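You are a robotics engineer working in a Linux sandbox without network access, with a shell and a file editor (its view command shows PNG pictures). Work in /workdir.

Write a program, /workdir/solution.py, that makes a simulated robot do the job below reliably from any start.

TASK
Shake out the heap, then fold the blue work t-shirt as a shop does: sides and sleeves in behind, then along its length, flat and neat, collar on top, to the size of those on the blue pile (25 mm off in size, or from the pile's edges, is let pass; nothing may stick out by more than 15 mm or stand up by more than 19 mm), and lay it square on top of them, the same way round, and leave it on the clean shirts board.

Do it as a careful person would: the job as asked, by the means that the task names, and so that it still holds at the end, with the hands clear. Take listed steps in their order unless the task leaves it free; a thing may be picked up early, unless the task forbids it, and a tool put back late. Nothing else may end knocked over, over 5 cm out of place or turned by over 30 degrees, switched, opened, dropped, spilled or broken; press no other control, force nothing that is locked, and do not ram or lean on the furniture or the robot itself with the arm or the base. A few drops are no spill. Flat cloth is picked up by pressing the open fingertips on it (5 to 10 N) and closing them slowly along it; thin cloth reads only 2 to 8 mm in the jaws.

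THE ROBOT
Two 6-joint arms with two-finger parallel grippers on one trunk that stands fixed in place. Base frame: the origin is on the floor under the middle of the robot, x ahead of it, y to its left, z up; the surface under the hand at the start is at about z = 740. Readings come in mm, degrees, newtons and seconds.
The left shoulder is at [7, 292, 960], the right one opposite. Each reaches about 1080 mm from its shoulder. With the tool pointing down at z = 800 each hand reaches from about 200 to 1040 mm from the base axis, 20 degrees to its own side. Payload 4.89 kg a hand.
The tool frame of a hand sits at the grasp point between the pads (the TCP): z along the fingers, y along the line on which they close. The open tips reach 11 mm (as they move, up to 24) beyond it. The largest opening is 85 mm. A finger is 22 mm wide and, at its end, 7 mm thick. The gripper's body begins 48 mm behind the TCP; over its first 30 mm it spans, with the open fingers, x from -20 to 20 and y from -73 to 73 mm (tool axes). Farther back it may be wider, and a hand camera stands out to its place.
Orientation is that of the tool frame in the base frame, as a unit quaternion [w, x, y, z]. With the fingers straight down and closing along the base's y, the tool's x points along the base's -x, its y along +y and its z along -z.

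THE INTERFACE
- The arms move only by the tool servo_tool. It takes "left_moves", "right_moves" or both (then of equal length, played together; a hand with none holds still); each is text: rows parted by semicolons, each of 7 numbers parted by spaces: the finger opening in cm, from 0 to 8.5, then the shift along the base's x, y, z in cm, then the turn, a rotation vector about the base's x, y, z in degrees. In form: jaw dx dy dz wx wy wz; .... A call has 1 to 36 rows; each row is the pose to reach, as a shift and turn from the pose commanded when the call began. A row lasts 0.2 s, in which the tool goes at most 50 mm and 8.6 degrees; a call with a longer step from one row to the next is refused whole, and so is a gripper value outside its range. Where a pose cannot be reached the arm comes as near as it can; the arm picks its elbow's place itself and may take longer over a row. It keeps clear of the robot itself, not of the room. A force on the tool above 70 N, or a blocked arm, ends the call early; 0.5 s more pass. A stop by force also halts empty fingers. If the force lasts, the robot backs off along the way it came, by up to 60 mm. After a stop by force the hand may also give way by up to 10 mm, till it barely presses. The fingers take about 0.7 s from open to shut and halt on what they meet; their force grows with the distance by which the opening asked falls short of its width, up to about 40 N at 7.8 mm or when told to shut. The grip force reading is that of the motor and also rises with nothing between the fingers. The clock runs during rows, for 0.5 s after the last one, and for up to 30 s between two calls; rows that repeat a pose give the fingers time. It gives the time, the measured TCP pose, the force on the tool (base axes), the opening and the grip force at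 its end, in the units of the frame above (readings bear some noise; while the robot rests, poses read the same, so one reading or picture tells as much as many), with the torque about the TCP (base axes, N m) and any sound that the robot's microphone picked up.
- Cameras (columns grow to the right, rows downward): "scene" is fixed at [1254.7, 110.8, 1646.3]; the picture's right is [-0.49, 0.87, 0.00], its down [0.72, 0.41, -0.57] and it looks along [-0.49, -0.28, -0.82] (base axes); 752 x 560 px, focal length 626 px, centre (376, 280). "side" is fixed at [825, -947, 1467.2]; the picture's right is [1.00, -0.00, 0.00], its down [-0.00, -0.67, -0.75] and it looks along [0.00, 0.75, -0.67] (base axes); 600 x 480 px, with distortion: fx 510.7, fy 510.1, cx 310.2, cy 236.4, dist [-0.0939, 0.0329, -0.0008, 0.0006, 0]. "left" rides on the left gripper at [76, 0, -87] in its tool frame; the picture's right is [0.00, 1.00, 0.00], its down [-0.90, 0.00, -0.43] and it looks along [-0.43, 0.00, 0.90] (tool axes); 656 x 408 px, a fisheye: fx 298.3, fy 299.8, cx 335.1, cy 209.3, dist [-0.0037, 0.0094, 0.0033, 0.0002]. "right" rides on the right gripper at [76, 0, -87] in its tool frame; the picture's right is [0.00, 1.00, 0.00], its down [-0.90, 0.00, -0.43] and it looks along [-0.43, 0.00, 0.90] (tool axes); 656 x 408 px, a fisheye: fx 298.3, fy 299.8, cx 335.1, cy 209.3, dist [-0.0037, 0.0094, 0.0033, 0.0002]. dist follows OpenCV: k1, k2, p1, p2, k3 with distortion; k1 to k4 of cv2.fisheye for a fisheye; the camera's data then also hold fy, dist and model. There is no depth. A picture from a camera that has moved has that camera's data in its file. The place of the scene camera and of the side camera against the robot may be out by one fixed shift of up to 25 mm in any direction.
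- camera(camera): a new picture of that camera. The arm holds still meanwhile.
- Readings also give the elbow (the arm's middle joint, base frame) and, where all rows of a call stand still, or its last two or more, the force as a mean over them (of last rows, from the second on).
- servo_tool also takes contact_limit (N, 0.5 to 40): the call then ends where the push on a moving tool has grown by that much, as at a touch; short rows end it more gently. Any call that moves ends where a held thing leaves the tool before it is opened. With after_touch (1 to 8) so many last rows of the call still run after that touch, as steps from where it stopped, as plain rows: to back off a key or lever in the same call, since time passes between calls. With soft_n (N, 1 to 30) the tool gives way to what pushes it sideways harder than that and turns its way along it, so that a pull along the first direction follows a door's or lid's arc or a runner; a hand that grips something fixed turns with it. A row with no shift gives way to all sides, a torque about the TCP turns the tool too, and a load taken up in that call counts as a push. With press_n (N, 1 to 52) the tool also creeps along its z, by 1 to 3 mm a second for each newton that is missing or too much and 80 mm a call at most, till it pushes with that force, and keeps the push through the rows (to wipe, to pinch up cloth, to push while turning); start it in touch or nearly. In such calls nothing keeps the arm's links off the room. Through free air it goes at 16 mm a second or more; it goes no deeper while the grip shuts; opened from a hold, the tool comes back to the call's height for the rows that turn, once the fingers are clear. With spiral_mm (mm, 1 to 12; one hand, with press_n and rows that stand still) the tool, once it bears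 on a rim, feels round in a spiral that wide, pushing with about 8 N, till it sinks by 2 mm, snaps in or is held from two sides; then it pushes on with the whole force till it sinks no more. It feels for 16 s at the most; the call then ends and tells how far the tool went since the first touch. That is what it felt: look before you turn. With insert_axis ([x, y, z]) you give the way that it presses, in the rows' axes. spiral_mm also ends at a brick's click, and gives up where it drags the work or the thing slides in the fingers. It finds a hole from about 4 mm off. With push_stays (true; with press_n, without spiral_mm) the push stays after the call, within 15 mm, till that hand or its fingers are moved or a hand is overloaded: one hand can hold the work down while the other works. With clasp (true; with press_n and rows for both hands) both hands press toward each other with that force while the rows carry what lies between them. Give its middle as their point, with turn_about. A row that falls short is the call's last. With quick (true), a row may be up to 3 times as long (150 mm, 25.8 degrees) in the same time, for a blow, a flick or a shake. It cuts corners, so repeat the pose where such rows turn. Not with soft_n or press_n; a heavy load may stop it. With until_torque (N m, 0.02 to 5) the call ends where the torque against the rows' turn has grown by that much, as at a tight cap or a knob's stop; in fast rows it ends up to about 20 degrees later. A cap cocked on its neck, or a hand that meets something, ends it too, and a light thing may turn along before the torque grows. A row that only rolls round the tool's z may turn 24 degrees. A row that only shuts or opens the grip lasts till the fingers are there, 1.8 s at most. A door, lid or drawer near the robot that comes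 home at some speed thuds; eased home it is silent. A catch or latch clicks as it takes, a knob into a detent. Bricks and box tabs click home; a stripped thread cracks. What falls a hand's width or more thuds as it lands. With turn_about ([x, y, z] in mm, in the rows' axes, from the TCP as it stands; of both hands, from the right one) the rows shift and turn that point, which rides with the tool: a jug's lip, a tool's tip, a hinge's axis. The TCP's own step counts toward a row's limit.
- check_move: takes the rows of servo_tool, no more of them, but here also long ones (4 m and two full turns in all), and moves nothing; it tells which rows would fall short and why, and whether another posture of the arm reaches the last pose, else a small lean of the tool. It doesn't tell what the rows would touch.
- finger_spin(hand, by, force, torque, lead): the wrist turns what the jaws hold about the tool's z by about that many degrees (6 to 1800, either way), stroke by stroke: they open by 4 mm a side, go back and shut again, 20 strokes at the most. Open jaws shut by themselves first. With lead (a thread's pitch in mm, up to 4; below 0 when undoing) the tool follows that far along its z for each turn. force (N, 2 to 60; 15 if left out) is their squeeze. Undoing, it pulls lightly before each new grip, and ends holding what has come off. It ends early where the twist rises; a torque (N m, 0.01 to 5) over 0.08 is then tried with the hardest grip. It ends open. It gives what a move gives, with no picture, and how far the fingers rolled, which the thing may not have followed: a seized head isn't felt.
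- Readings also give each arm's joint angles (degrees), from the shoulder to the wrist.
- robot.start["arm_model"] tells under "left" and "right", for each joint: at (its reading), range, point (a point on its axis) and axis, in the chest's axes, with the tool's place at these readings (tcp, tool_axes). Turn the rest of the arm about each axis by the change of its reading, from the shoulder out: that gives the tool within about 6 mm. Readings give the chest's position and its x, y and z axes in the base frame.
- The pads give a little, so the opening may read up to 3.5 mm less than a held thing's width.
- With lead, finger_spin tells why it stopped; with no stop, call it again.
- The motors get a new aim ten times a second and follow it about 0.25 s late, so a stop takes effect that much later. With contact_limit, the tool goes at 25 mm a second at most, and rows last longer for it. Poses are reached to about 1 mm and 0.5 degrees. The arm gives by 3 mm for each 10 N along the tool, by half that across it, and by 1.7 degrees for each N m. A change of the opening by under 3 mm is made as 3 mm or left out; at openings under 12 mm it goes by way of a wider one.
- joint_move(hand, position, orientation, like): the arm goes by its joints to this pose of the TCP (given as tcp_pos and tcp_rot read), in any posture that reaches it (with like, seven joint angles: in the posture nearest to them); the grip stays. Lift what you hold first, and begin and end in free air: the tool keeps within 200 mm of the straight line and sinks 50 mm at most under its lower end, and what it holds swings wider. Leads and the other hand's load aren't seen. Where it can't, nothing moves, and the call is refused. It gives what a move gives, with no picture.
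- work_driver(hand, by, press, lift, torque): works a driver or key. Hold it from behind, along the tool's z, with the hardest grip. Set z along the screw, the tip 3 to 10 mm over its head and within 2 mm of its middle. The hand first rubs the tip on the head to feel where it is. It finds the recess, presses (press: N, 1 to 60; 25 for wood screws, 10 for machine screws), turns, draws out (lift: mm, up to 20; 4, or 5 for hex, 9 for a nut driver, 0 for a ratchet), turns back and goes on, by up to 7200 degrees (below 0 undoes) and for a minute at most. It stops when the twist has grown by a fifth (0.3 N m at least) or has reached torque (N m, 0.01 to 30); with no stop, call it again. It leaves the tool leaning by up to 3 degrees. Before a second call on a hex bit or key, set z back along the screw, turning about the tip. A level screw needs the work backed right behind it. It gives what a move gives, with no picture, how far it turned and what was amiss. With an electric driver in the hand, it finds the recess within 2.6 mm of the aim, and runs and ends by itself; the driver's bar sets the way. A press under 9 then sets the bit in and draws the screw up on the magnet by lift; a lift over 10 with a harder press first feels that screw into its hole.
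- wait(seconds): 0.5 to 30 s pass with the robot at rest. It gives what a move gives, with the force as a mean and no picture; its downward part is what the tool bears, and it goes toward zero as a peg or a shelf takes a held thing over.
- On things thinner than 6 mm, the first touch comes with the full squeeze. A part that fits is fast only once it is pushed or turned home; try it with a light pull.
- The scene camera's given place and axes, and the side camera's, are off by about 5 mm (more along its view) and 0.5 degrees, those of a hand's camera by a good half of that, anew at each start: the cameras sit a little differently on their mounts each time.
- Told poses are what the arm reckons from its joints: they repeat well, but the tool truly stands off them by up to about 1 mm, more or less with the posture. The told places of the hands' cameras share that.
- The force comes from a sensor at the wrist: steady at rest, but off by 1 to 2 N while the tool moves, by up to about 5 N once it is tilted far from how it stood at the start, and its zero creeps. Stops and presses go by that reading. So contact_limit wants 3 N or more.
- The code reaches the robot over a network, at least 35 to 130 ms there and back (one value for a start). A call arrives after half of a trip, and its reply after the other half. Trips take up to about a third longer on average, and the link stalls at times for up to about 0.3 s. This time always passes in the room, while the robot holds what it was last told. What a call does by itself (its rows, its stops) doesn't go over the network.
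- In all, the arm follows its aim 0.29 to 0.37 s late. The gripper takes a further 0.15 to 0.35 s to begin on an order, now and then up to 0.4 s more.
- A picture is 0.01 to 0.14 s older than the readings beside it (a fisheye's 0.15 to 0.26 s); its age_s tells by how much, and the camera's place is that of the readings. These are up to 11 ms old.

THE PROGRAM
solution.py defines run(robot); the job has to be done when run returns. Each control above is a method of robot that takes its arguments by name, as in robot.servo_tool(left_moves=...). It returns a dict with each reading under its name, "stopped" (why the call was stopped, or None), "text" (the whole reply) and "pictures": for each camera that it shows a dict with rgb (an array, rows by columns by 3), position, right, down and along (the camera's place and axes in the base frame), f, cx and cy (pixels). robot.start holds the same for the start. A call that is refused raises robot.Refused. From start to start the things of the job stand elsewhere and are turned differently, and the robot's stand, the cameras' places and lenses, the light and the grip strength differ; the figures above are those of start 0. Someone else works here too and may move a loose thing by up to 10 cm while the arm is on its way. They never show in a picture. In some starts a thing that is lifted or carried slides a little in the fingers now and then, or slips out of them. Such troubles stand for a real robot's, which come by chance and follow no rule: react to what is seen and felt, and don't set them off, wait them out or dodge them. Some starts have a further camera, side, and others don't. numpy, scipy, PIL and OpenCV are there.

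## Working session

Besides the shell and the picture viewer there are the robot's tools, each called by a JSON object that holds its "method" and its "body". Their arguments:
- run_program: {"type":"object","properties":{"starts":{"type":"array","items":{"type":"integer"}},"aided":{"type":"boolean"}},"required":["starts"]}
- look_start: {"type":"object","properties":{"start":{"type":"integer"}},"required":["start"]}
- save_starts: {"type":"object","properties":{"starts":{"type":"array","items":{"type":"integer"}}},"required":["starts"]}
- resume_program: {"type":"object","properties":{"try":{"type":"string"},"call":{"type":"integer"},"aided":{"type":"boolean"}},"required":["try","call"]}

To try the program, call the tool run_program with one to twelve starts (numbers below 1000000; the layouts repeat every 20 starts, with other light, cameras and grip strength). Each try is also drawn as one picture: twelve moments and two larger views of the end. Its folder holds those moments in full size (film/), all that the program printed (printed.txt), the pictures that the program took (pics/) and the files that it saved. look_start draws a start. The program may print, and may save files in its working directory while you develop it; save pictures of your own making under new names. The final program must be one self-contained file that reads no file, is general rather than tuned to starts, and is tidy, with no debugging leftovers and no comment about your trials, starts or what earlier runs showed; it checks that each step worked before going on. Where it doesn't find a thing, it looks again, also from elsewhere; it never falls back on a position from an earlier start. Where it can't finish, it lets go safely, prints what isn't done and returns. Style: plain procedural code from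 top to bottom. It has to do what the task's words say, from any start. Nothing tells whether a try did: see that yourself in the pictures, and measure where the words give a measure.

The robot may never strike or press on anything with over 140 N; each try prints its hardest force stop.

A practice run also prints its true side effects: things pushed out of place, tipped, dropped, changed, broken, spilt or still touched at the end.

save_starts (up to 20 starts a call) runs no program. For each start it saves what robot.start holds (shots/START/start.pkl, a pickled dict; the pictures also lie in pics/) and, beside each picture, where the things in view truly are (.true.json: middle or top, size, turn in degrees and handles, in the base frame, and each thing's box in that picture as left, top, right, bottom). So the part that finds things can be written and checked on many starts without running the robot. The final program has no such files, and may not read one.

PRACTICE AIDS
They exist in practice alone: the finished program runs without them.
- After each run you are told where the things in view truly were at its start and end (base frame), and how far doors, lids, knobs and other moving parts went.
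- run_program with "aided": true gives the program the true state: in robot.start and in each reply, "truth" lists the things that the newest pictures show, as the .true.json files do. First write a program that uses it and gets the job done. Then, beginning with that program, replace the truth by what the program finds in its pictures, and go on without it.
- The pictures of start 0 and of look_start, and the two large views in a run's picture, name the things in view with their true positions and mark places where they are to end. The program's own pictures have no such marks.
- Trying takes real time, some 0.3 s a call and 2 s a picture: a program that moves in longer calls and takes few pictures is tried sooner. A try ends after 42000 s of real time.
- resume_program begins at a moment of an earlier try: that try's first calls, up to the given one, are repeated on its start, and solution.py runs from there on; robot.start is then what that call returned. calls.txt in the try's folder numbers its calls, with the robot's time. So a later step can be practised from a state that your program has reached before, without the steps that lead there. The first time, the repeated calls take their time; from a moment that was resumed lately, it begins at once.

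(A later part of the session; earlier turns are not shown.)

View /workdir/runs/013_start224/film.png

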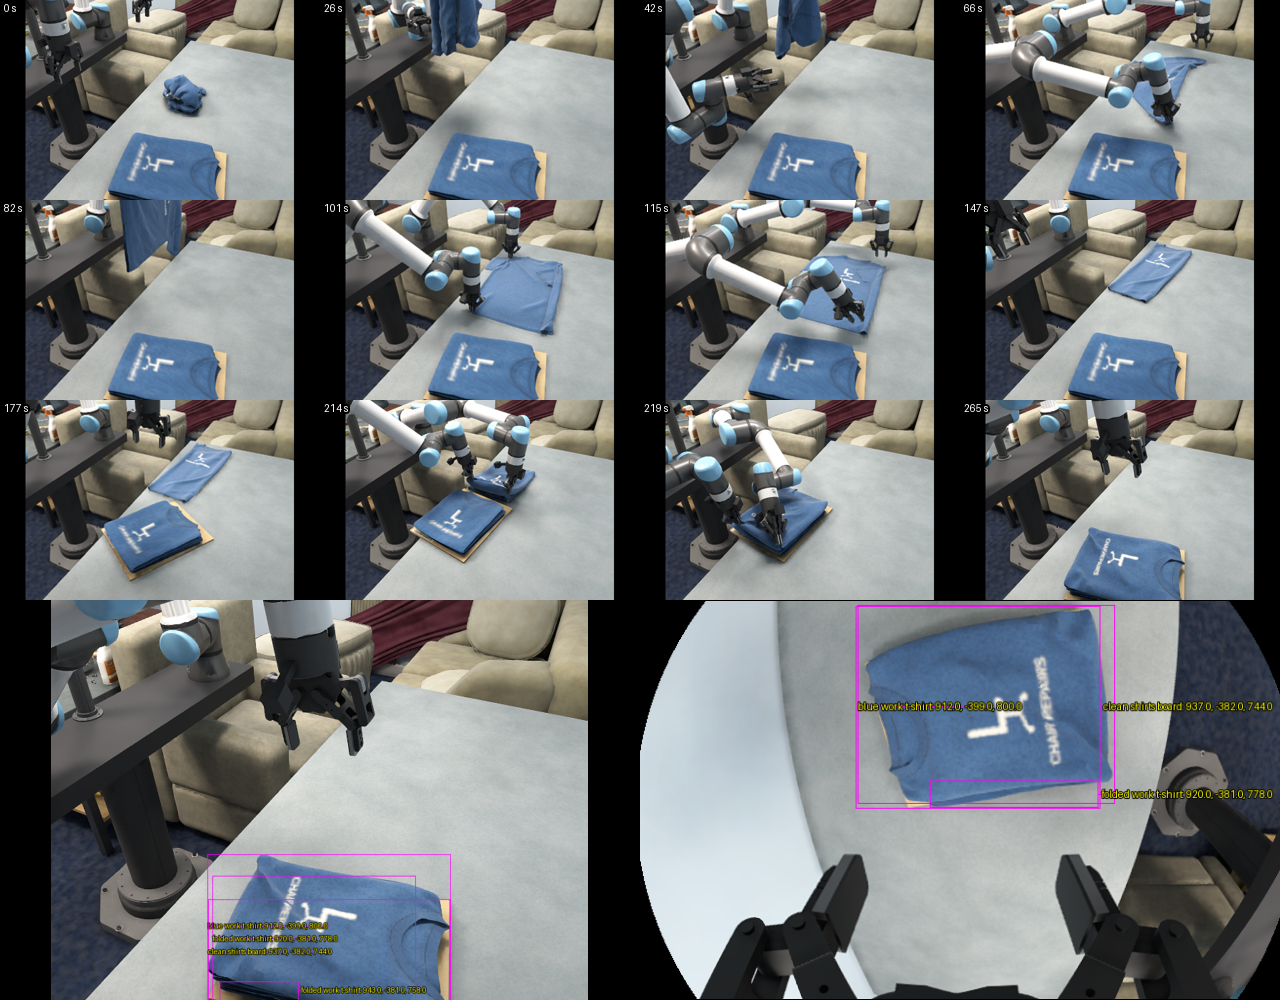

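```bash
cd /workdir; cut -c1-330 runs/013_start224/log.txt | sed -n '60,260p' | grep -v 'photo' | cut -c1-250; ls runs/013_start224/pics | grep png | tr '\n' ' '
```

```text
 37 [ 3643s t=66.0] shake_out>lay_diagonal>let_go  l:[989,590,90,-90,9,2] F[-0.7,0.3,-0.4] w40.4 g0 r:[994,-90,46,90,17,6] F[-1.1,0.5,0.5] w4.0 g45
 38 [ 3839s t=68.8] shake_out>see_shirt>move {'quick': True} l:[610,380,440,0,20,0] F[-0.5,0.8,-0.4] w85.2 g0 r:[994,-90,46,90,17,6] F[-1.5,0.4,0.3] w4.0 g45
         T [[996,-123,801],[781,165,742],[1010,621,749],[622,88,741],[676,446,742]] 0.59 820.0
      collar [668. 455. -39.] error 0.96
 40 [ 4002s t=71.5] shake_out>pinch>move {'quick': True} l:[616,253,3,-39,0,0] F[0.7,0.3,2.3] w36.4 g1 r:[994,-90,46,90,17,6] F[-0.9,0.4,0.4] w4.0 g45
 41 [ 4172s t=75.0] shake_out>pinch>work_jaws {'press_n': 7} l:[616,253,4,-39,0,0] F[0.7,1.0,5.0] w2.8 g45 r:[994,-90,46,90,17,6] F[-0.9,0.3,0.2] w4.0 g45
 42 [ 4281s t=76.7] shake_out>pinch  l:[616,253,5,-39,0,0] F[-0.1,0.6,1.5] w2.8 g45 r:[994,-90,46,90,17,6] F[-0.8,0.5,0.5] w4.0 g45
 43 [ 4426s t=80.2] spread_face_up>lay_from_side>move {'quick': True} l:[588,493,591,-90,0,-1] F[-0.1,-5.0,-0.8] w2.8 g44 r:[590,-89,591,90,2,2] F[-1.3,5.6,-1.6] w4.0 g45
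 44 [ 4494s t=82.5] spread_face_up>lay_from_side>shake {'quick': True} l:[588,493,591,-90,0,-1] F[0.0,-5.5,-1.0] w2.8 g44 r:[590,-88,590,90,2,2] F[-0.8,6.1,-0.7] w4.0 g45
         T [[596,-120,1348],[589,-81,917],[633,428,802],[560,410,1206],[595,555,1148]] 0.1 1367.0
 46 [ 4707s t=87.9] spread_face_up>lay_from_side>move  l:[1016,495,32,-90,10,1] F[0.1,-4.3,0.0] w2.8 g45 r:[1057,-89,31,90,34,11] F[-1.9,6.5,1.5] w4.0 g45
 47 [ 4802s t=90.6] spread_face_up>lay_from_side>let_go  l:[1008,496,73,-90,10,1] F[-0.2,0.4,-0.7] w39.6 g0 r:[1033,-100,66,90,34,11] F[-1.9,1.0,0.5] w40.0 g0
 48 [ 4811s t=93.3] spread_face_up>see_shirt>move {'quick': True} l:[609,450,441,0,20,0] F[-0.5,0.4,0.0] w85.2 g0 r:[611,20,440,0,20,0] F[-1.3,0.3,1.5] w85.2 g0
         T [[1056,-106,759],[690,-115,745],[580,409,685],[920,396,745],[877,550,742]] 0.79 774.0
         T [[1056,-106,759],[690,-115,745],[580,409,685],[920,396,745],[877,550,742]] 0.79 774.0
      collar [882. 562. -90.] error 2.31
      hem corner [ 698. -118.] [ 693. -117.] hem 3 side 96 from collar 704 flaw 12
 51 [ 4848s t=96.1] spread_face_up>pinch>move {'quick': True} l:[693,491,3,-90,0,0] F[0.1,0.4,0.7] w36.4 g0 r:[715,-96,3,90,0,0] F[-0.1,-0.7,1.5] w36.0 g0
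 52 [ 5088s t=100.9] spread_face_up>pinch>work_jaws {'press_n': 7} l:[693,491,2,-90,0,0] F[-0.5,0.0,7.2] w2.8 g45 r:[715,-96,3,90,0,0] F[-2.5,1.2,8.0] w2.8 g44
 53 [ 5179s t=102.6] spread_face_up>pinch  l:[693,491,3,-90,0,0] F[0.4,0.0,1.6] w2.8 g45 r:[715,-96,4,90,0,0] F[-0.8,0.2,0.9] w2.8 g44
 54 [ 5327s t=105.5] spread_face_up>lay_from_side>move {'quick': True} l:[589,514,589,-90,0,0] F[0.6,-0.6,-0.7] w2.8 g45 r:[590,-91,589,90,2,2] F[-1.2,1.1,-1.0] w2.8 g43
 55 [ 5417s t=107.8] spread_face_up>lay_from_side>shake {'quick': True} l:[589,514,589,-90,0,0] F[-0.1,-0.5,-0.6] w2.8 g45 r:[590,-90,589,90,2,1] F[-1.2,0.2,-0.6] w2.8 g44
         T [[584,-102,893],[585,-100,1315],[560,451,1173],[603,426,795],[597,558,1144]] 0.09 1340.0
 57 [ 5618s t=113.2] spread_face_up>lay_from_side>move  l:[1015,514,31,-90,10,1] F[-0.8,0.5,0.5] w2.8 g45 r:[1057,-90,31,90,34,11] F[-1.1,0.7,1.2] w2.8 g43
 58 [ 5675s t=115.3] spread_face_up>lay_from_side>let_go  l:[1007,513,74,-90,10,1] F[-0.3,0.9,0.0] w40.8 g0 r:[1032,-99,67,90,34,11] F[-1.2,1.0,0.7] w39.6 g0
 59 [ 5681s t=118.1] spread_face_up>see_shirt>move {'quick': True} l:[610,450,441,0,20,0] F[-0.6,0.5,-0.5] w85.2 g0 r:[610,20,441,0,20,0] F[-0.5,0.7,0.5] w85.2 g0
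         T [[650,-128,745],[1054,-97,747],[891,436,749],[578,401,666],[861,552,742]] 0.84 770.0
         T [[650,-128,745],[1054,-97,747],[891,436,749],[578,401,666],[861,552,742]] 0.84 770.0
      collar [864. 563. -88.] error 1.72
      hem corner [ 655. -130.] [ 654. -130.] hem 4 side 94 from collar 724 flaw 2
      g span 622
 62 [ 5703s t=120.9] fold_sides>pinch>move {'quick': True} l:[724,513,3,-88,0,0] F[0.2,0.6,0.2] w35.6 g0 r:[772,-104,3,94,0,0] F[-1.0,0.1,0.9] w36.0 g0
 63 [ 5865s t=125.8] fold_sides>pinch>work_jaws {'press_n': 7} l:[725,514,2,-87,0,0] F[-1.3,-0.4,8.3] w3.2 g45 r:[772,-104,3,94,0,0] F[-1.7,-0.3,8.1] w2.8 g44
 64 [ 5921s t=127.5] fold_sides>pinch  l:[725,514,3,-88,0,0] F[0.1,0.4,2.9] w3.2 g44 r:[771,-104,4,94,0,0] F[-0.2,-0.2,1.5] w2.8 g45
 65 [ 6042s t=132.3] fold_sides>move  l:[722,674,529,-97,5,2] F[-0.1,-0.4,-0.8] w3.2 g45 r:[573,66,529,83,3,3] F[-1.1,0.5,-0.9] w2.8 g44
         T [[559,55,1159],[575,52,941],[735,549,800],[686,596,1059],[736,697,1145]] 0.11 1281.0
         T [[559,55,1159],[573,52,941],[732,550,800],[686,596,1059],[735,697,1145]] 0.11 1281.0
 68 [ 6249s t=139.3] fold_sides>move  l:[670,681,17,-97,45,-6] F[0.2,0.2,0.2] w3.2 g45 r:[619,61,15,83,45,-5] F[-2.6,1.6,1.9] w2.4 g45
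 69 [ 6293s t=141.2] fold_sides>let_go  l:[638,685,48,-97,45,-6] F[0.0,0.1,-0.5] w24.0 g0 r:[587,64,47,83,45,-5] F[-1.4,1.0,1.8] w23.6 g0
 70 [ 6298s t=143.6] measure_strip>see_shirt>move {'quick': True} l:[610,581,440,0,20,0] F[-0.9,0.6,0.0] w85.2 g0 r:[610,190,440,0,20,0] F[-1.6,0.5,0.5] w85.2 g0
         T [[726,39,749],[750,52,742],[740,555,741],[868,578,751],[797,699,742]] 0.5 765.0
         T [[726,39,749],[750,52,742],[740,555,741],[868,578,751],[797,699,742]] 0.5 765.0
      collar [802. 712. -93.] error 3.0
      strip near [132, 131, 129, 130, 128, 127, 125, 123, 122, 120, 121, 119, 117, 118, 116, 119, 118, 119, 120, 118, 118, 117, 118, 116, 114, 115, 115, 114, 115, 116, 116, 115, 116, 116, 115, 116, 114, 112, 110, 111] far [-142, -144, -143, -145, -14
 73 [ 6308s t=147.3] study>move {'quick': True} l:[610,580,440,0,20,0] F[-0.6,0.7,0.0] w85.2 g0 r:[611,-449,440,0,20,0] F[-1.5,0.8,0.7] w85.2 g0
         T [[726,39,749],[750,52,742],[740,555,741],[868,578,751],[797,699,742]] 0.5 765.0
         T [[726,39,749],[750,52,742],[740,555,741],[868,578,751],[797,699,742]] 0.5 765.0
 76 [ 6315s t=149.7] study>move {'quick': True} l:[723,532,250,-90,0,0] F[-0.1,0.3,0.5] w85.2 g0 r:[611,-450,440,0,20,0] F[-1.4,0.5,1.5] w85.2 g0
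         T [[726,39,749],[750,52,742],[740,555,741],[868,578,751],[797,699,742]] 0.5 765.0
 78 [ 6320s t=151.3] study>move {'quick': True} l:[843,532,251,-90,0,0] F[-0.1,0.5,-0.2] w85.2 g0 r:[611,-449,440,0,20,0] F[-1.0,0.7,1.2] w85.2 g0
         T [[726,39,749],[750,52,742],[740,555,741],[868,578,751],[797,699,742]] 0.5 765.0
 80 [ 6325s t=152.9] study>move {'quick': True} l:[783,652,250,-90,0,0] F[0.5,0.3,0.1] w85.2 g0 r:[611,-449,440,0,20,0] F[-1.7,1.0,0.2] w85.2 g0
         T [[726,39,749],[750,52,742],[740,555,741],[868,578,751],[797,699,742]] 0.5 765.0
 82 [ 6331s t=154.9] study>move {'quick': True} l:[782,412,250,-90,0,0] F[0.3,0.7,0.2] w85.2 g0 r:[611,-450,440,0,20,0] F[-1.4,0.9,0.1] w85.2 g0
         T [[726,39,749],[750,52,742],[740,555,741],[868,578,751],[797,699,742]] 0.5 765.0
 84 [ 6337s t=157.1] look_at_pile>over_pile>move {'quick': True} l:[610,401,440,0,20,0] F[-0.2,-0.5,-0.5] w85.2 g0 r:[900,-373,400,90,10,1] F[-0.5,0.2,0.5] w85.2 g0
         T [[726,39,749],[750,52,742],[740,555,741],[868,578,751],[797,699,742]] 0.5 765.0
      pile 38.03867817283049 [ 934.3 -385.2] 14.0 369 284
      shift [ 934. -385.   14.] [ 798. -236.   60.] 0 61 {'left': 20.125, 'right': 0.0}
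 86 [ 6351s t=161.5] bring_board>shift_board>move {'quick': True} l:[840,-227,64,-76,16,-22] F[1.8,0.7,-0.4] w0.0 g32 r:[925,-571,63,104,-2,8] F[-0.8,0.4,-0.2] w0.0 g36
 87 [ 6359s t=164.7] bring_board>shift_board {'contact_limit': 8} l:[839,-227,5,-76,16,-22] F[1.7,0.2,-0.8] w0.0 g30 r:[925,-570,3,104,-2,8] F[-0.3,-0.5,0.0] w0.0 g36
 88 [ 6373s t=167.4] bring_board>shift_board {'press_n': 13, 'clasp': True} l:[846,-247,8,-76,16,-22] F[-1.2,7.7,5.0] w0.0 g32 r:[919,-552,2,104,-2,7] F[1.8,-11.7,-1.8] w0.0 g36
 89 [ 6400s t=171.7] bring_board>shift_board {'turn_about': [14.077883990718306, 170.01945579710116, 0.0]} l:[641,-203,9,-30,27,-4] F[-6.2,3.8,9.2] w0.0 g31 r:[910,-361,3,150,-6,3] F[9.7,-6.7,-3.9] w0.0 g36
 90 [ 6407s t=173.7] bring_board>shift_board>move  l:[623,-192,174,-30,27,-4] F[-0.9,-0.1,-1.0] w0.0 g32 r:[926,-369,172,150,-3,4] F[-0.7,-0.2,-0.4] w0.0 g36
 91 [ 6414s t=176.6] look_at_pile>over_pile>move {'quick': True} l:[610,400,440,0,20,0] F[0.3,0.1,-0.5] w85.2 g0 r:[778,-226,401,90,0,0] F[-0.7,-0.4,0.3] w85.2 g0
         T [[726,39,749],[750,52,742],[740,555,741],[868,578,751],[797,699,742]] 0.5 765.0
      pile 38.03867817283049 [ 801.6 -234.4] 59.0 369 286
      shift [ 802. -234.   59.] [ 705. -199.   83.] 1 63 {'left': 5.2109375, 'right': 0.0}
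 93 [ 6423s t=179.4] bring_board>shift_board>move {'quick': True} l:[866,-4,63,-121,-4,-12] F[1.7,-0.2,0.0] w0.0 g32 r:[638,-386,62,59,4,7] F[-0.8,0.6,-0.1] w0.0 g36
 94 [ 6431s t=182.5] bring_board>shift_board {'contact_limit': 8} l:[866,-5,2,-121,-4,-12] F[0.5,0.4,0.0] w0.0 g32 r:[637,-385,2,59,4,7] F[-0.5,0.5,0.0] w0.0 g36
 95 [ 6441s t=185.3] bring_board>shift_board {'press_n': 13, 'clasp': True} l:[858,-18,3,-121,-4,-11] F[6.6,10.5,-0.6] w0.0 g35 r:[646,-371,2,59,4,6] F[-9.1,-11.6,1.7] w0.0 g35
 96 [ 6455s t=187.8] bring_board>shift_board {'turn_about': [157.11683641956358, 138.81154616410666, 0.0]} l:[670,20,3,-96,1,-12] F[5.2,14.3,-0.6] w0.0 g35 r:[621,-389,2,83,1,7] F[-2.3,-12.6,0.0] w0.0 g34
 97 [ 6463s t=189.9] bring_board>shift_board>move  l:[670,37,173,-96,1,-13] F[1.5,0.0,-1.1] w0.0 g32 r:[619,-405,172,83,1,8] F[-0.6,0.3,-0.1] w0.0 g35
 98 [ 6468s t=192.4] look_at_pile>over_pile>move {'quick': True} l:[610,400,440,0,20,0] F[-1.2,0.6,-0.1] w84.8 g0 r:[685,-189,400,90,0,0] F[-1.7,-0.6,-0.3] w85.2 g0
         T [[726,39,749],[750,52,742],[740,555,741],[868,578,751],[797,699,742]] 0.5 765.0
      pile 38.03867817283049 [ 708.2 -201.3] 83.7 368 287
100 [ 6476s t=194.7] nudge_board>move {'quick': True} l:[610,400,440,0,20,0] F[0.1,0.5,-0.2] w84.8 g0 r:[685,-415,65,84,1,8] F[-0.1,-0.2,0.0] w0.0 g32
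101 [ 6492s t=196.8] nudge_board>move  l:[610,400,440,0,20,0] F[-0.4,0.6,-0.5] w84.8 g0 r:[689,-374,3,83,1,8] F[-0.8,-3.7,0.9] w0.0 g32
102 [ 6497s t=198.7] nudge_board>move  l:[610,400,440,0,20,0] F[-0.9,0.4,0.1] w84.8 g0 r:[688,-385,172,83,1,8] F[-1.4,0.3,-0.4] w0.0 g32
103 [ 6503s t=200.7] look_at_pile>over_pile>move {'quick': True} l:[610,400,440,0,20,0] F[-0.8,0.3,-0.1] w84.8 g0 r:[688,-191,400,90,0,0] F[-0.5,-0.3,0.1] w85.2 g0
         T [[726,39,749],[750,52,742],[740,555,741],[868,578,751],[797,699,742]] 0.5 765.0
      pile 38.03867817283049 [ 708.6 -177. ] 83.0 367 287
105 [ 6530s t=203.9] fold_onto_pile>pinch>move {'quick': True} l:[887,330,4,-6,-8,1] F[0.6,-0.2,0.9] w36.4 g0 r:[671,354,8,12,22,5] F[-1.8,0.5,4.3] w35.6 g0
106 [ 6680s t=208.6] fold_onto_pile>pinch>work_jaws {'press_n': 7} l:[886,330,3,-6,-8,1] F[1.0,1.3,6.9] w4.4 g44 r:[671,354,8,12,22,5] F[-0.3,0.0,6.9] w2.4 g45
107 [ 6732s t=210.3] fold_onto_pile>pinch  l:[886,330,4,-6,-8,1] F[0.7,0.0,3.4] w4.4 g43 r:[671,355,10,12,22,5] F[-1.2,0.5,2.1] w2.4 g45
         T [[726,51,749],[758,62,742],[737,550,741],[869,567,750],[800,689,742]] 0.48 768.0
         T [[726,51,749],[758,62,742],[737,550,741],[869,567,750],[800,689,742]] 0.48 767.0
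110 [ 6821s t=213.6] fold_onto_pile>move  l:[850,29,74,-8,-5,0] F[-0.1,0.6,0.2] w4.4 g43 r:[634,59,74,11,9,14] F[-0.2,0.6,-0.9] w2.4 g45
         T [[728,48,747],[754,57,742],[701,252,741],[838,259,749],[772,383,742]] 0.28 831.0
         T [[728,48,747],[754,57,742],[701,252,741],[838,259,749],[772,383,742]] 0.28 831.0
113 [ 6911s t=216.4] fold_onto_pile>move  l:[831,-131,120,-9,8,-7] F[0.4,0.8,-0.2] w4.0 g43 r:[615,-96,120,10,5,14] F[-0.5,0.4,0.0] w2.4 g45
         T [[726,35,745],[745,41,741],[681,92,757],[819,88,755],[755,211,742]] 0.27 873.0
         T [[726,35,745],[745,41,741],[681,92,757],[819,88,755],[755,211,742]] 0.27 873.0
116 [ 7041s t=219.2] fold_onto_pile>move  l:[802,-368,77,-10,35,-37] F[1.5,1.3,0.3] w4.0 g43 r:[588,-331,76,9,2,14] F[-0.1,1.1,0.2] w2.4 g44
         T [[730,-83,795],[750,-102,803],[670,-122,801],[810,-134,808],[752,-7,790]] 0.28 830.0
         T [[730,-83,795],[750,-102,803],[670,-122,801],[810,-134,808],[752,-7,790]] 0.28 830.0
         T [[730,-83,795],[750,-102,803],[670,-122,801],[810,-134,808],[752,-7,790]] 0.28 830.0
         T [[730,-83,795],[750,-102,803],[670,-122,801],[810,-134,808],[752,-7,790]] 0.28 830.0
121 [ 7140s t=221.4] fold_onto_pile>let_go  l:[778,-344,105,-10,35,-37] F[2.8,-0.8,-0.6] w30.0 g0 r:[586,-342,120,9,1,14] F[-0.3,0.7,-0.6] w30.4 g0
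122 [ 7157s t=222.5] fold_onto_pile>move  l:[778,-344,174,-10,35,-37] F[2.3,-0.6,-0.8] w30.0 g0 r:[586,-342,190,9,1,14] F[-0.1,-0.1,-0.3] w30.4 g0
123 [ 7163s t=225.8] study>move {'quick': True} l:[610,450,441,0,20,0] F[-0.6,-0.1,-0.5] w84.8 g0 r:[586,-342,200,9,1,14] F[-0.1,0.4,-0.6] w30.4 g0
         T [[730,-83,795],[750,-102,803],[670,-122,801],[810,-133,808],[752,-7,790]] 0.29 826.0
         T [[730,-83,795],[750,-102,803],[670,-122,801],[810,-133,808],[752,-7,790]] 0.29 826.0
126 [ 7170s t=228.0] study>move {'quick': True} l:[610,450,441,0,20,0] F[-0.5,-0.3,0.1] w84.8 g0 r:[638,-177,250,90,0,0] F[-1.2,-0.1,-0.1] w84.8 g0
         T [[730,-83,795],[750,-102,803],[670,-122,801],[810,-133,808],[752,-7,790]] 0.29 826.0
128 [ 7175s t=229.6] study>move {'quick': True} l:[610,450,440,0,20,0] F[-1.0,0.1,0.6] w84.8 g0 r:[759,-177,250,90,0,0] F[-0.6,-0.4,0.2] w84.8 g0
         T [[730,-83,795],[750,-102,803],[670,-122,801],[810,-133,808],[752,-7,790]] 0.29 826.0
130 [ 7182s t=232.2] study>move {'quick': True} l:[610,450,440,0,20,0] F[-1.0,0.4,0.2] w84.8 g0 r:[698,-57,250,90,0,0] F[-0.2,-0.2,-0.1] w84.8 g0
         T [[730,-83,795],[750,-102,803],[670,-122,801],[810,-133,808],[752,-7,790]] 0.29 826.0
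132 [ 7189s t=234.2] study>move {'quick': True} l:[610,450,440,0,20,0] F[-0.9,0.3,0.4] w84.8 g0 r:[698,-298,249,90,0,0] F[-1.2,0.1,-0.1] w84.8 g0
         T [[730,-83,795],[750,-102,803],[670,-122,801],[810,-133,808],[752,-7,790]] 0.29 826.0
      shift [ 709. -177.   83.] [ 798. -236.   60.] 1 65 {'left': 0.71875, 'right': 0.0}
134 [ 7199s t=236.8] bring_board>shift_board>move {'quick': True} l:[672,59,62,-97,-1,-9] F[1.5,0.4,0.3] w0.0 g37 r:[618,-381,63,83,1,8] F[-0.3,0.2,0.9] w0.0 g32
135 [ 7209s t=239.9] bring_board>shift_board {'contact_limit': 8} l:[672,59,3,-97,-1,-9] F[1.0,0.1,0.1] w0.0 g36 r:[618,-381,2,83,1,8] F[-0.6,-0.2,-0.2] w0.0 g32
136 [ 7242s t=242.6] bring_board>shift_board {'press_n': 13, 'clasp': True} l:[671,43,3,-97,-1,-8] F[0.4,15.2,0.7] w0.0 g35 r:[620,-365,2,83,1,7] F[-2.5,-12.1,-0.4] w0.0 g34
137 [ 7353s t=245.2] bring_board>shift_board {'turn_about': [88.6918421205246, 190.79746161499963, 0.0]} l:[846,-17,3,-120,-4,-7] F[3.8,11.1,0.6] w0.0 g35 r:[641,-374,2,60,3,6] F[-6.6,-9.5,-0.1] w0.0 g35
138 [ 7375s t=247.1] bring_board>shift_board>move  l:[855,-3,173,-120,-1,-9] F[0.7,0.2,-0.8] w0.0 g36 r:[632,-390,173,60,4,7] F[-1.3,-0.2,0.4] w0.0 g32
      shift [ 798. -236.   60.] [ 934. -385.   14.] 0 61 {'left': 20.125, 'right': 0.0}
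139 [ 7385s t=249.4] bring_board>shift_board>move {'quick': True} l:[619,-194,64,-30,27,-4] F[-0.5,-0.2,-0.6] w0.0 g36 r:[925,-370,62,150,-7,4] F[-0.4,-0.3,-0.2] w0.0 g32
140 [ 7398s t=252.6] bring_board>shift_board {'contact_limit': 8} l:[617,-193,5,-30,27,-4] F[-0.5,0.7,2.7] w0.0 g36 r:[925,-371,2,150,-7,4] F[-0.9,-0.6,-0.2] w0.0 g32
141 [ 7434s t=255.3] bring_board>shift_board {'press_n': 13, 'clasp': True} l:[635,-203,6,-30,27,-4] F[-9.7,6.9,6.6] w0.0 g36 r:[909,-363,3,150,-6,4] F[9.2,-3.9,-0.6] w0.0 g35
142 [ 7614s t=259.6] bring_board>shift_board {'turn_about': [-113.29999999999995, 128.2, 0.0]} l:[842,-247,8,-76,16,-23] F[-5.5,5.4,6.9] w0.0 g36 r:[918,-551,3,104,-2,8] F[1.2,-2.0,-0.8] w0.0 g32
143 [ 7643s t=261.5] bring_board>shift_board>move  l:[837,-227,174,-76,16,-23] F[1.5,0.1,-1.0] w0.0 g37 r:[923,-572,173,104,0,8] F[-1.2,0.0,-0.3] w0.0 g32
144 [ 7650s t=264.9] look_at_pile>over_pile>move {'quick': True} l:[609,400,440,0,20,1] F[-1.1,-0.2,-0.1] w85.2 g0 r:[900,-374,399,90,10,1] F[-1.1,-0.2,-0.1] w85.2 g0
         T [[1026,-368,795],[1016,-395,802],[968,-328,801],[1010,-462,808],[1105,-360,790]] 0.29 826.0
      pile 38.03867817283049 [ 935.4 -381.7] 12.5 404 299
      end 16:50:11 cpu 6.8
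000_left.png 000_right.png 000_scene.png 000_side.png 002_right.png 004_right.png 007_right.png 009_left.png 010_right.png 019_left.png 022_left.png 024_left.png 034_right.png 036_right.png 039_right.png 044_scene.png 049_left.png 058_scene.png 064_left.png 065_right.png 073_scene.png 078_left.png 079_right.png 085_scene.png 086_side.png 091_left.png 092_right.png 094_scene.png 095_side.png 097_left.png 099_left.png 101_left.png 103_left.png 106_right.png 115_right.png 123_right.png 129_right.png 134_left.png 135_right.png 137_scene.png 138_side.png 140_scene.png 141_side.png 143_scene.png 144_side.png 145_scene.png 146_side.png 150_scene.png 151_side.png 153_right.png 155_right.png 157_right.png 159_right.png 173_right.png 
```

```bash
cd /workdir; for s in 220 221 223 224 231; do echo $s $(ls runs/013_start$s/pics | grep png | tail -22 | tr '\n' ' '); ls runs/013_start$s/map* | tail -3; done; cat dev/mont.py
```

```text
220 191_side.png 193_scene.png 194_side.png 195_scene.png 196_side.png 200_scene.png 201_side.png 203_right.png 205_right.png 207_right.png 209_right.png 213_right.png 218_right.png 222_right.png 226_right.png 228_scene.png 229_side.png 231_right.png 233_right.png 235_right.png 237_right.png 250_right.png
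runs/013_start220/map25_143.png
runs/013_start220/map26_148.png
runs/013_start220/map27_216.png
221 132_scene.png 133_side.png 135_left.png 137_left.png 139_left.png 141_left.png 143_right.png 152_right.png 160_right.png 168_right.png 173_right.png 178_left.png 179_right.png 181_scene.png 182_side.png 186_scene.png 187_side.png 189_right.png 191_right.png 193_right.png 195_right.png 214_right.png
runs/013_start221/map24_137.png
runs/013_start221/map25_142.png
runs/013_start221/map26_180.png
223 129_right.png 134_left.png 135_right.png 138_scene.png 139_side.png 143_scene.png 144_side.png 146_right.png 148_right.png 150_right.png 152_right.png 157_right.png 161_right.png 165_right.png 170_right.png 172_scene.png 173_side.png 175_right.png 177_right.png 179_right.png 181_right.png 195_right.png
runs/013_start223/map18_099.png
runs/013_start223/map19_104.png
runs/013_start223/map20_164.png
224 103_left.png 106_right.png 115_right.png 123_right.png 129_right.png 134_left.png 135_right.png 137_scene.png 138_side.png 140_scene.png 141_side.png 143_scene.png 144_side.png 145_scene.png 146_side.png 150_scene.png 151_side.png 153_right.png 155_right.png 157_right.png 159_right.png 173_right.png
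runs/013_start224/map18_099.png
runs/013_start224/map19_104.png
runs/013_start224/map20_145.png
231 095_scene.png 096_side.png 098_left.png 100_left.png 102_left.png 104_left.png 107_right.png 115_right.png 124_right.png 129_right.png 134_left.png 135_right.png 138_scene.png 139_side.png 143_scene.png 144_side.png 146_right.png 148_right.png 150_right.png 152_right.png 158_right.png 172_right.png
runs/013_start231/map19_104.png
runs/013_start231/map20_130.png
runs/013_start231/map21_142.png
import sys,cv2,numpy as np,glob
def mont(files,out,cols=4,w=450,rot=False):
    ims=[]
    for f in files:
        im=cv2.imread(f) if isinstance(f,str) else f
        if rot: im=np.ascontiguousarray(np.rot90(im,rot))
        im=cv2.resize(im,(w,int(im.shape[0]*w/im.shape[1])),interpolation=cv2.INTER_AREA)
        if isinstance(f,str): cv2.putText(im,f.replace('runs/','').replace('pics/','').replace('film/','').replace('.png','').replace('_start','s'),(3,12),0,.42,(0,0,255),1)
        ims.append(im)
    H=max(i.shape[0] for i in ims); ims=[np.pad(i,((0,H-i.shape[0]),(0,0),(0,0))) for i in ims]
    while len(ims)%cols: ims.append(ims[0]*0)
    cv2.imwrite(out,np.vstack([np.hstack(ims[k:k+cols]) for k in range(0,len(ims),cols)]))
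if __name__=='__main__':
    mont(sys.argv[5:],sys.argv[1],int(sys.argv[2]),int(sys.argv[3]),int(sys.argv[4]))
```

```bash
cd /workdir; R=runs/013_start; python3 dev/mont.py v/a.png 3 640 0 ${R}220/pics/{203,205}_right.png ${R}220/pics/200_scene.png ${R}221/pics/{189,191}_right.png ${R}221/pics/186_scene.png ${R}223/pics/{146,148}_right.png ${R}223/pics/143_scene.png;  python3 dev/mont.py v/b.png 3 640 0 ${R}224/pics/{153,155}_right.png ${R}224/pics/150_scene.png ${R}231/pics/{146,148}_right.png ${R}231/pics/143_scene.png
```

```text
(no output)
```

View /workdir/v/a.png

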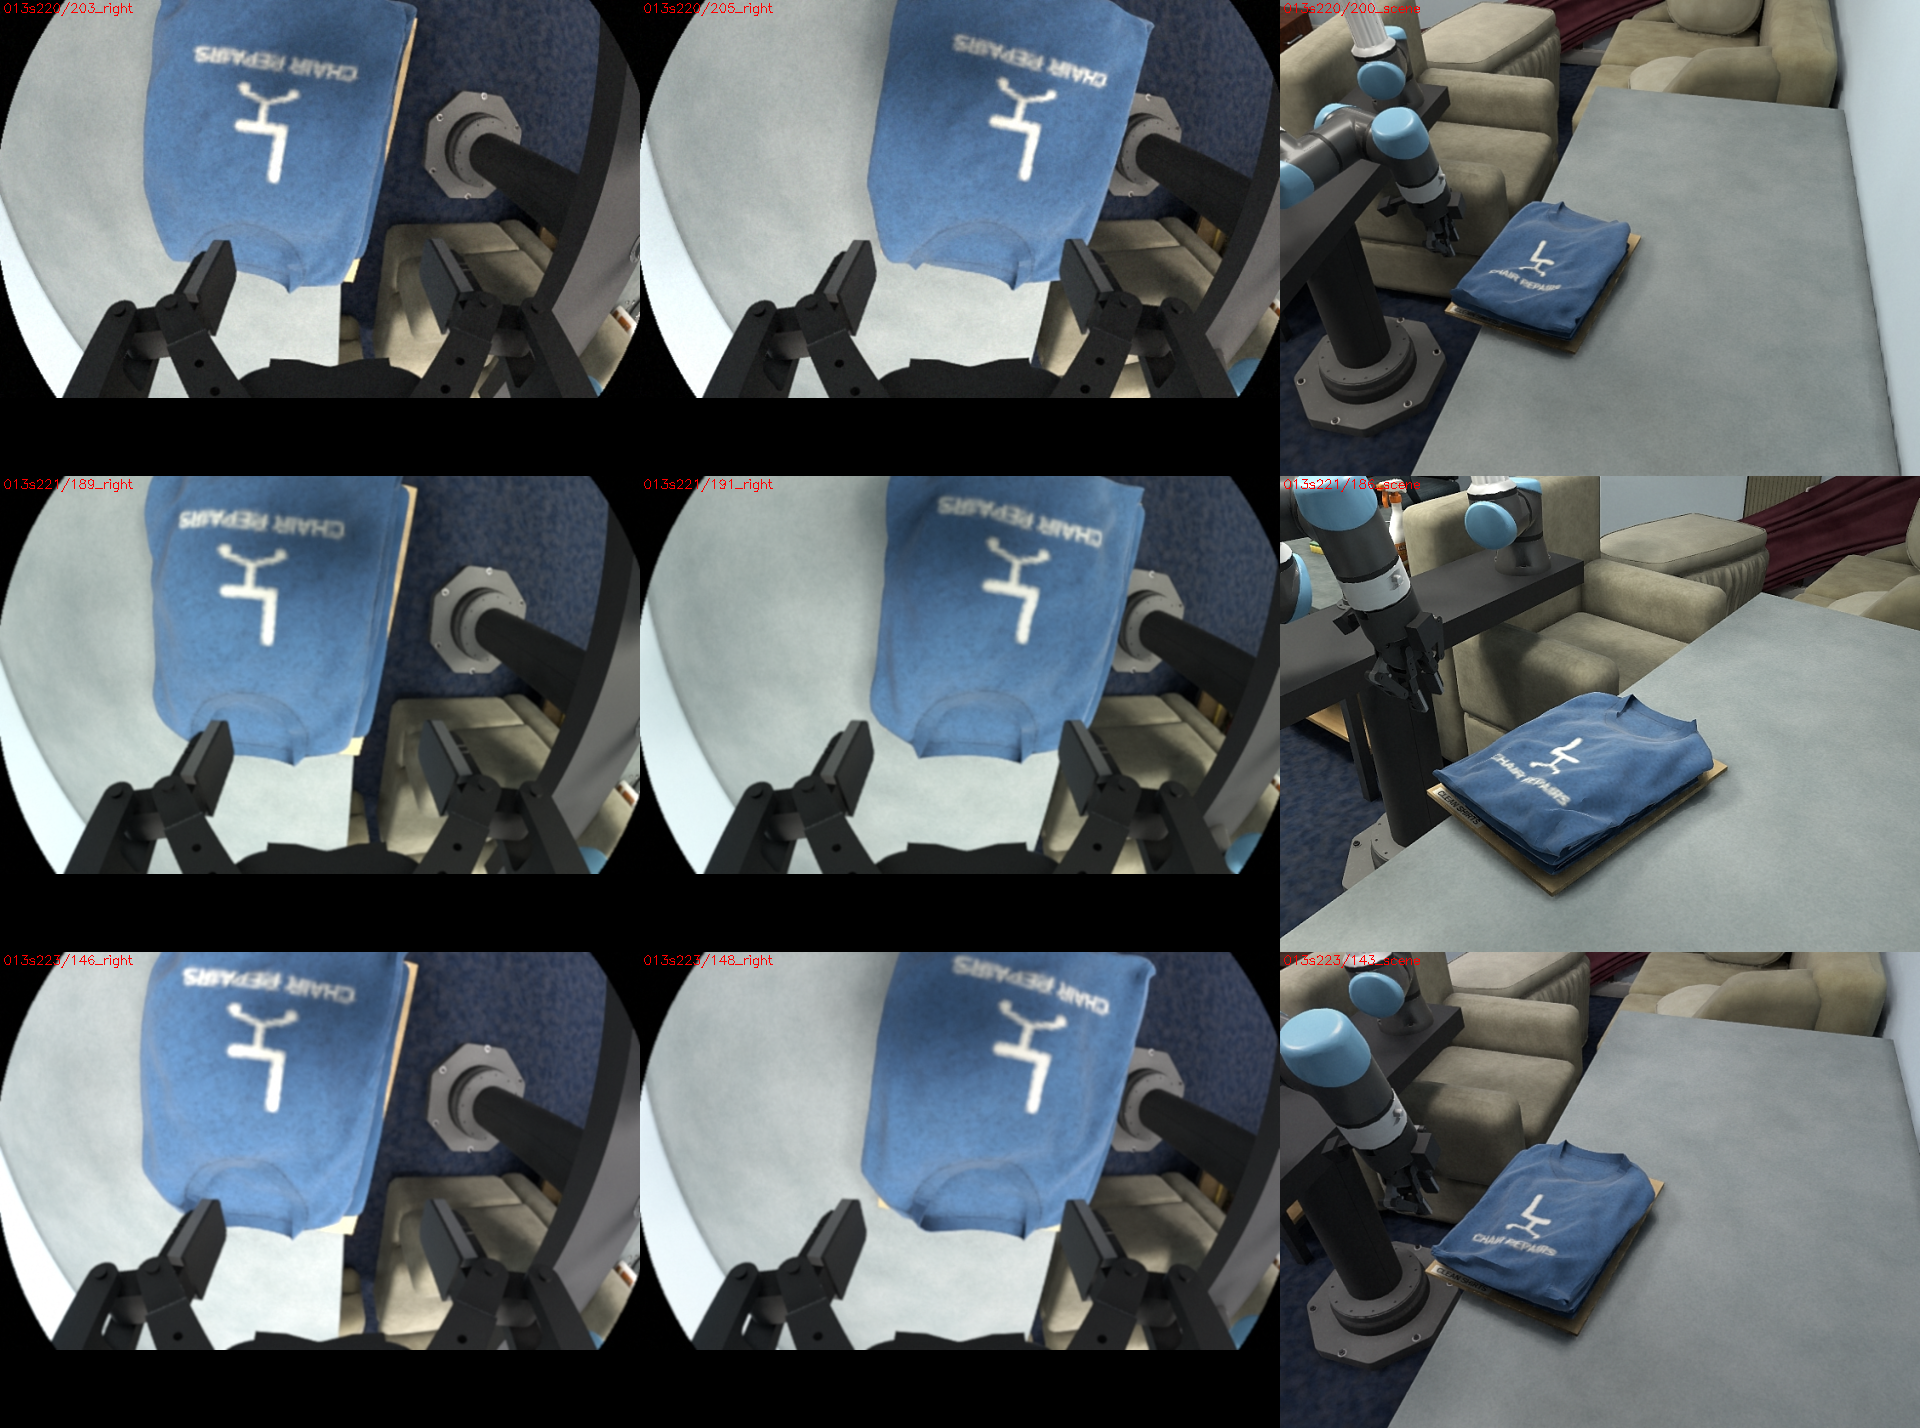

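View /workdir/v/b.png

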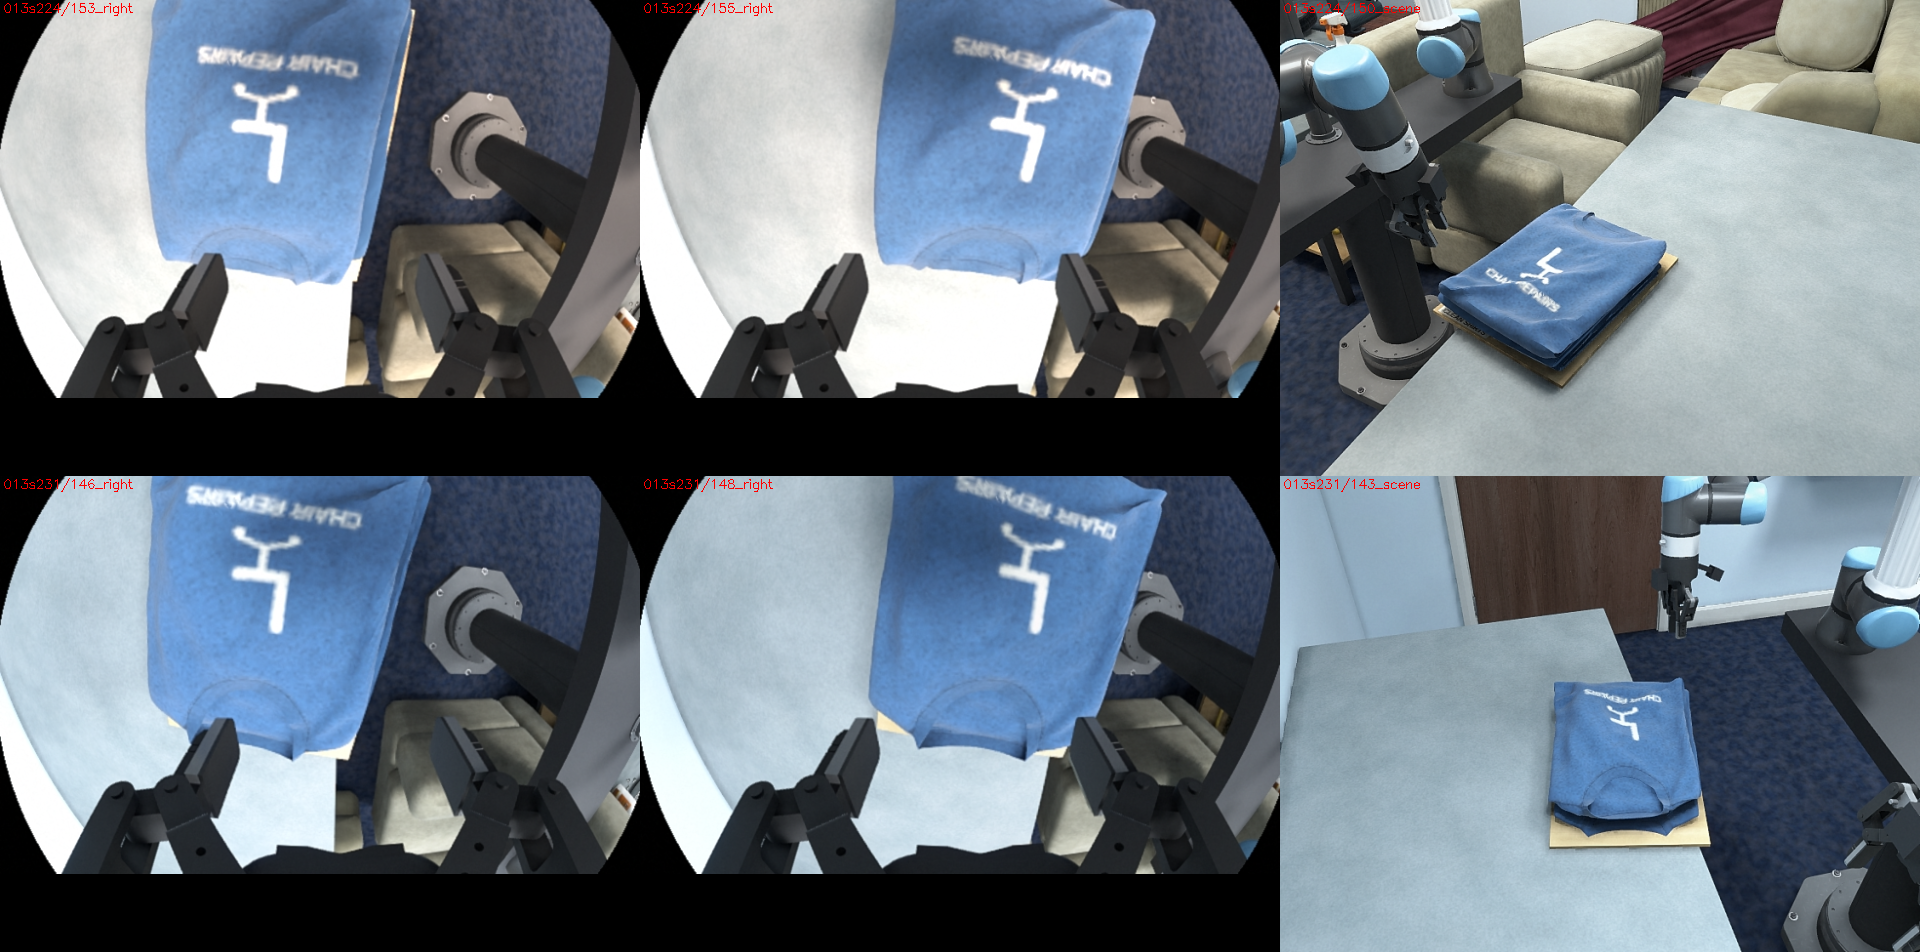

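```bash
cd /workdir; cat runs/013_start224/pics/153_right.json | head -c 1500; echo; ls runs/013_start224/pics/153*; ls runs/013_start224 runs/013_start224/film; cat runs/013_start224/pics/153_right.true.json 2>/dev/null | head -c 2500; cat dev/geo.py
```

```text
{"position": [639.1, -252.5, 1101.1], "right": [-1.0, 0.0008, 0.001], "down": [0.0012, 0.9024, 0.4308], "along": [-0.0006, 0.4308, -0.9024], "f": 298.3, "cx": 335.1, "cy": 209.3, "fy": 299.8, "dist": [-0.0037, 0.0094, 0.0033, 0.0002], "model": "fisheye", "age_s": 0.218}
runs/013_start224/pics/153_right.json
runs/013_start224/pics/153_right.png
runs/013_start224:
calls.txt
film
film.png
log.txt
map01_002.png
map02_006.png
map03_006.png
map04_006.png
map05_006.png
map06_006.png
map07_009.png
map12_039.png
map13_050.png
map14_061.png
map15_072.png
map16_085.png
map17_092.png
map18_099.png
map19_104.png
map20_145.png
pics
printed.txt
solution.py
tip08_016.png
tip09_018.png
tip10_027.png
tip11_029.png

runs/013_start224/film:
00_0s.png
01_26s.png
02_42s.png
03_66s.png
04_82s.png
05_101s.png
06_115s.png
07_147s.png
08_177s.png
09_214s.png
10_219s.png
11_265s.png
import numpy as np, cv2, pickle, json
def project(p, P):
    P=np.asarray(P,float); d=P-np.asarray(p['position'])
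    x=d@np.asarray(p['right']); y=d@np.asarray(p['down']); z=d@np.asarray(p['along'])
    f=p['f']; fy=p.get('fy',f); k=p.get('dist')
    if p.get('model')=='fisheye':
        r=np.hypot(x,y)+1e-9; t=np.arctan2(r,z); t2=t*t
        td=t*(1+t2*(k[0]+t2*(k[1]+t2*(k[2]+t2*k[3]))))
        u=x/r*td; v=y/r*td; ok=t<1.2
    else:
        zz=np.maximum(z,1e-6); u=x/zz; v=y/zz; ok=(z>1)&(u*u+v*v<1.2)
        if k is not None:
            r2=u*u+v*v; g=1+r2*(k[0]+r2*(k[1]+r2*k[4]))
            u,v=u*g+2*k[2]*u*v+k[3]*(r2+2*u*u), v*g+k[2]*(r2+2*v*v)+2*k[3]*u*v
    return np.stack([p['cx']+f*u,p['cy']+fy*v],-1),ok
def top(p,z=740,x0=400,x1=1500,y0=-1000,y1=1100,s=2.0):
    xs=np.arange(x1,x0,-s); ys=np.arange(y1,y0,-s)
    X,Y=np.meshgrid(xs,ys,indexing='ij')
    uv,ok=project(p,np.stack([X,Y,np.full_like(X,z)],-1))
    uv[~ok]=-10
    return cv2.remap(p['rgb'],uv[...,0].astype(np.float32),uv[...,1].astype(np.float32),cv2.INTER_LINEAR)
def grid(im,x1=1500,y1=1100,s=2.0,step=100):
    im=np.ascontiguousarray(im)
    for x in range(int(x1//step*step),-500,-step):
        r=int((x1-x)/s)
        if r<im.shape[0]:
            cv2.line(im,(0,r),(8,r),(255,255,0),1); cv2.putText(im,str(x),(10,r+4),0,.35,(255,255,0),1)
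    for y in range(int(y1//step*step),-1500,-step):
        c=int((y1-y)/s)
        if c<im.shape[1]:
            cv2.line(im,(c,0),(c,8),(255,255,0),1); cv2.putText(im,str(y),(c-12,20),0,.35,(255,255,0),1)
    return im
def loadpic(path):
    p=json.load(open(path[:-4]+'.json')); p['rgb']=cv2.imread(path)[:,:,::-1].copy()
    for k in('position','right','down','along'): p[k]=np.array(p[k])
    return p
```

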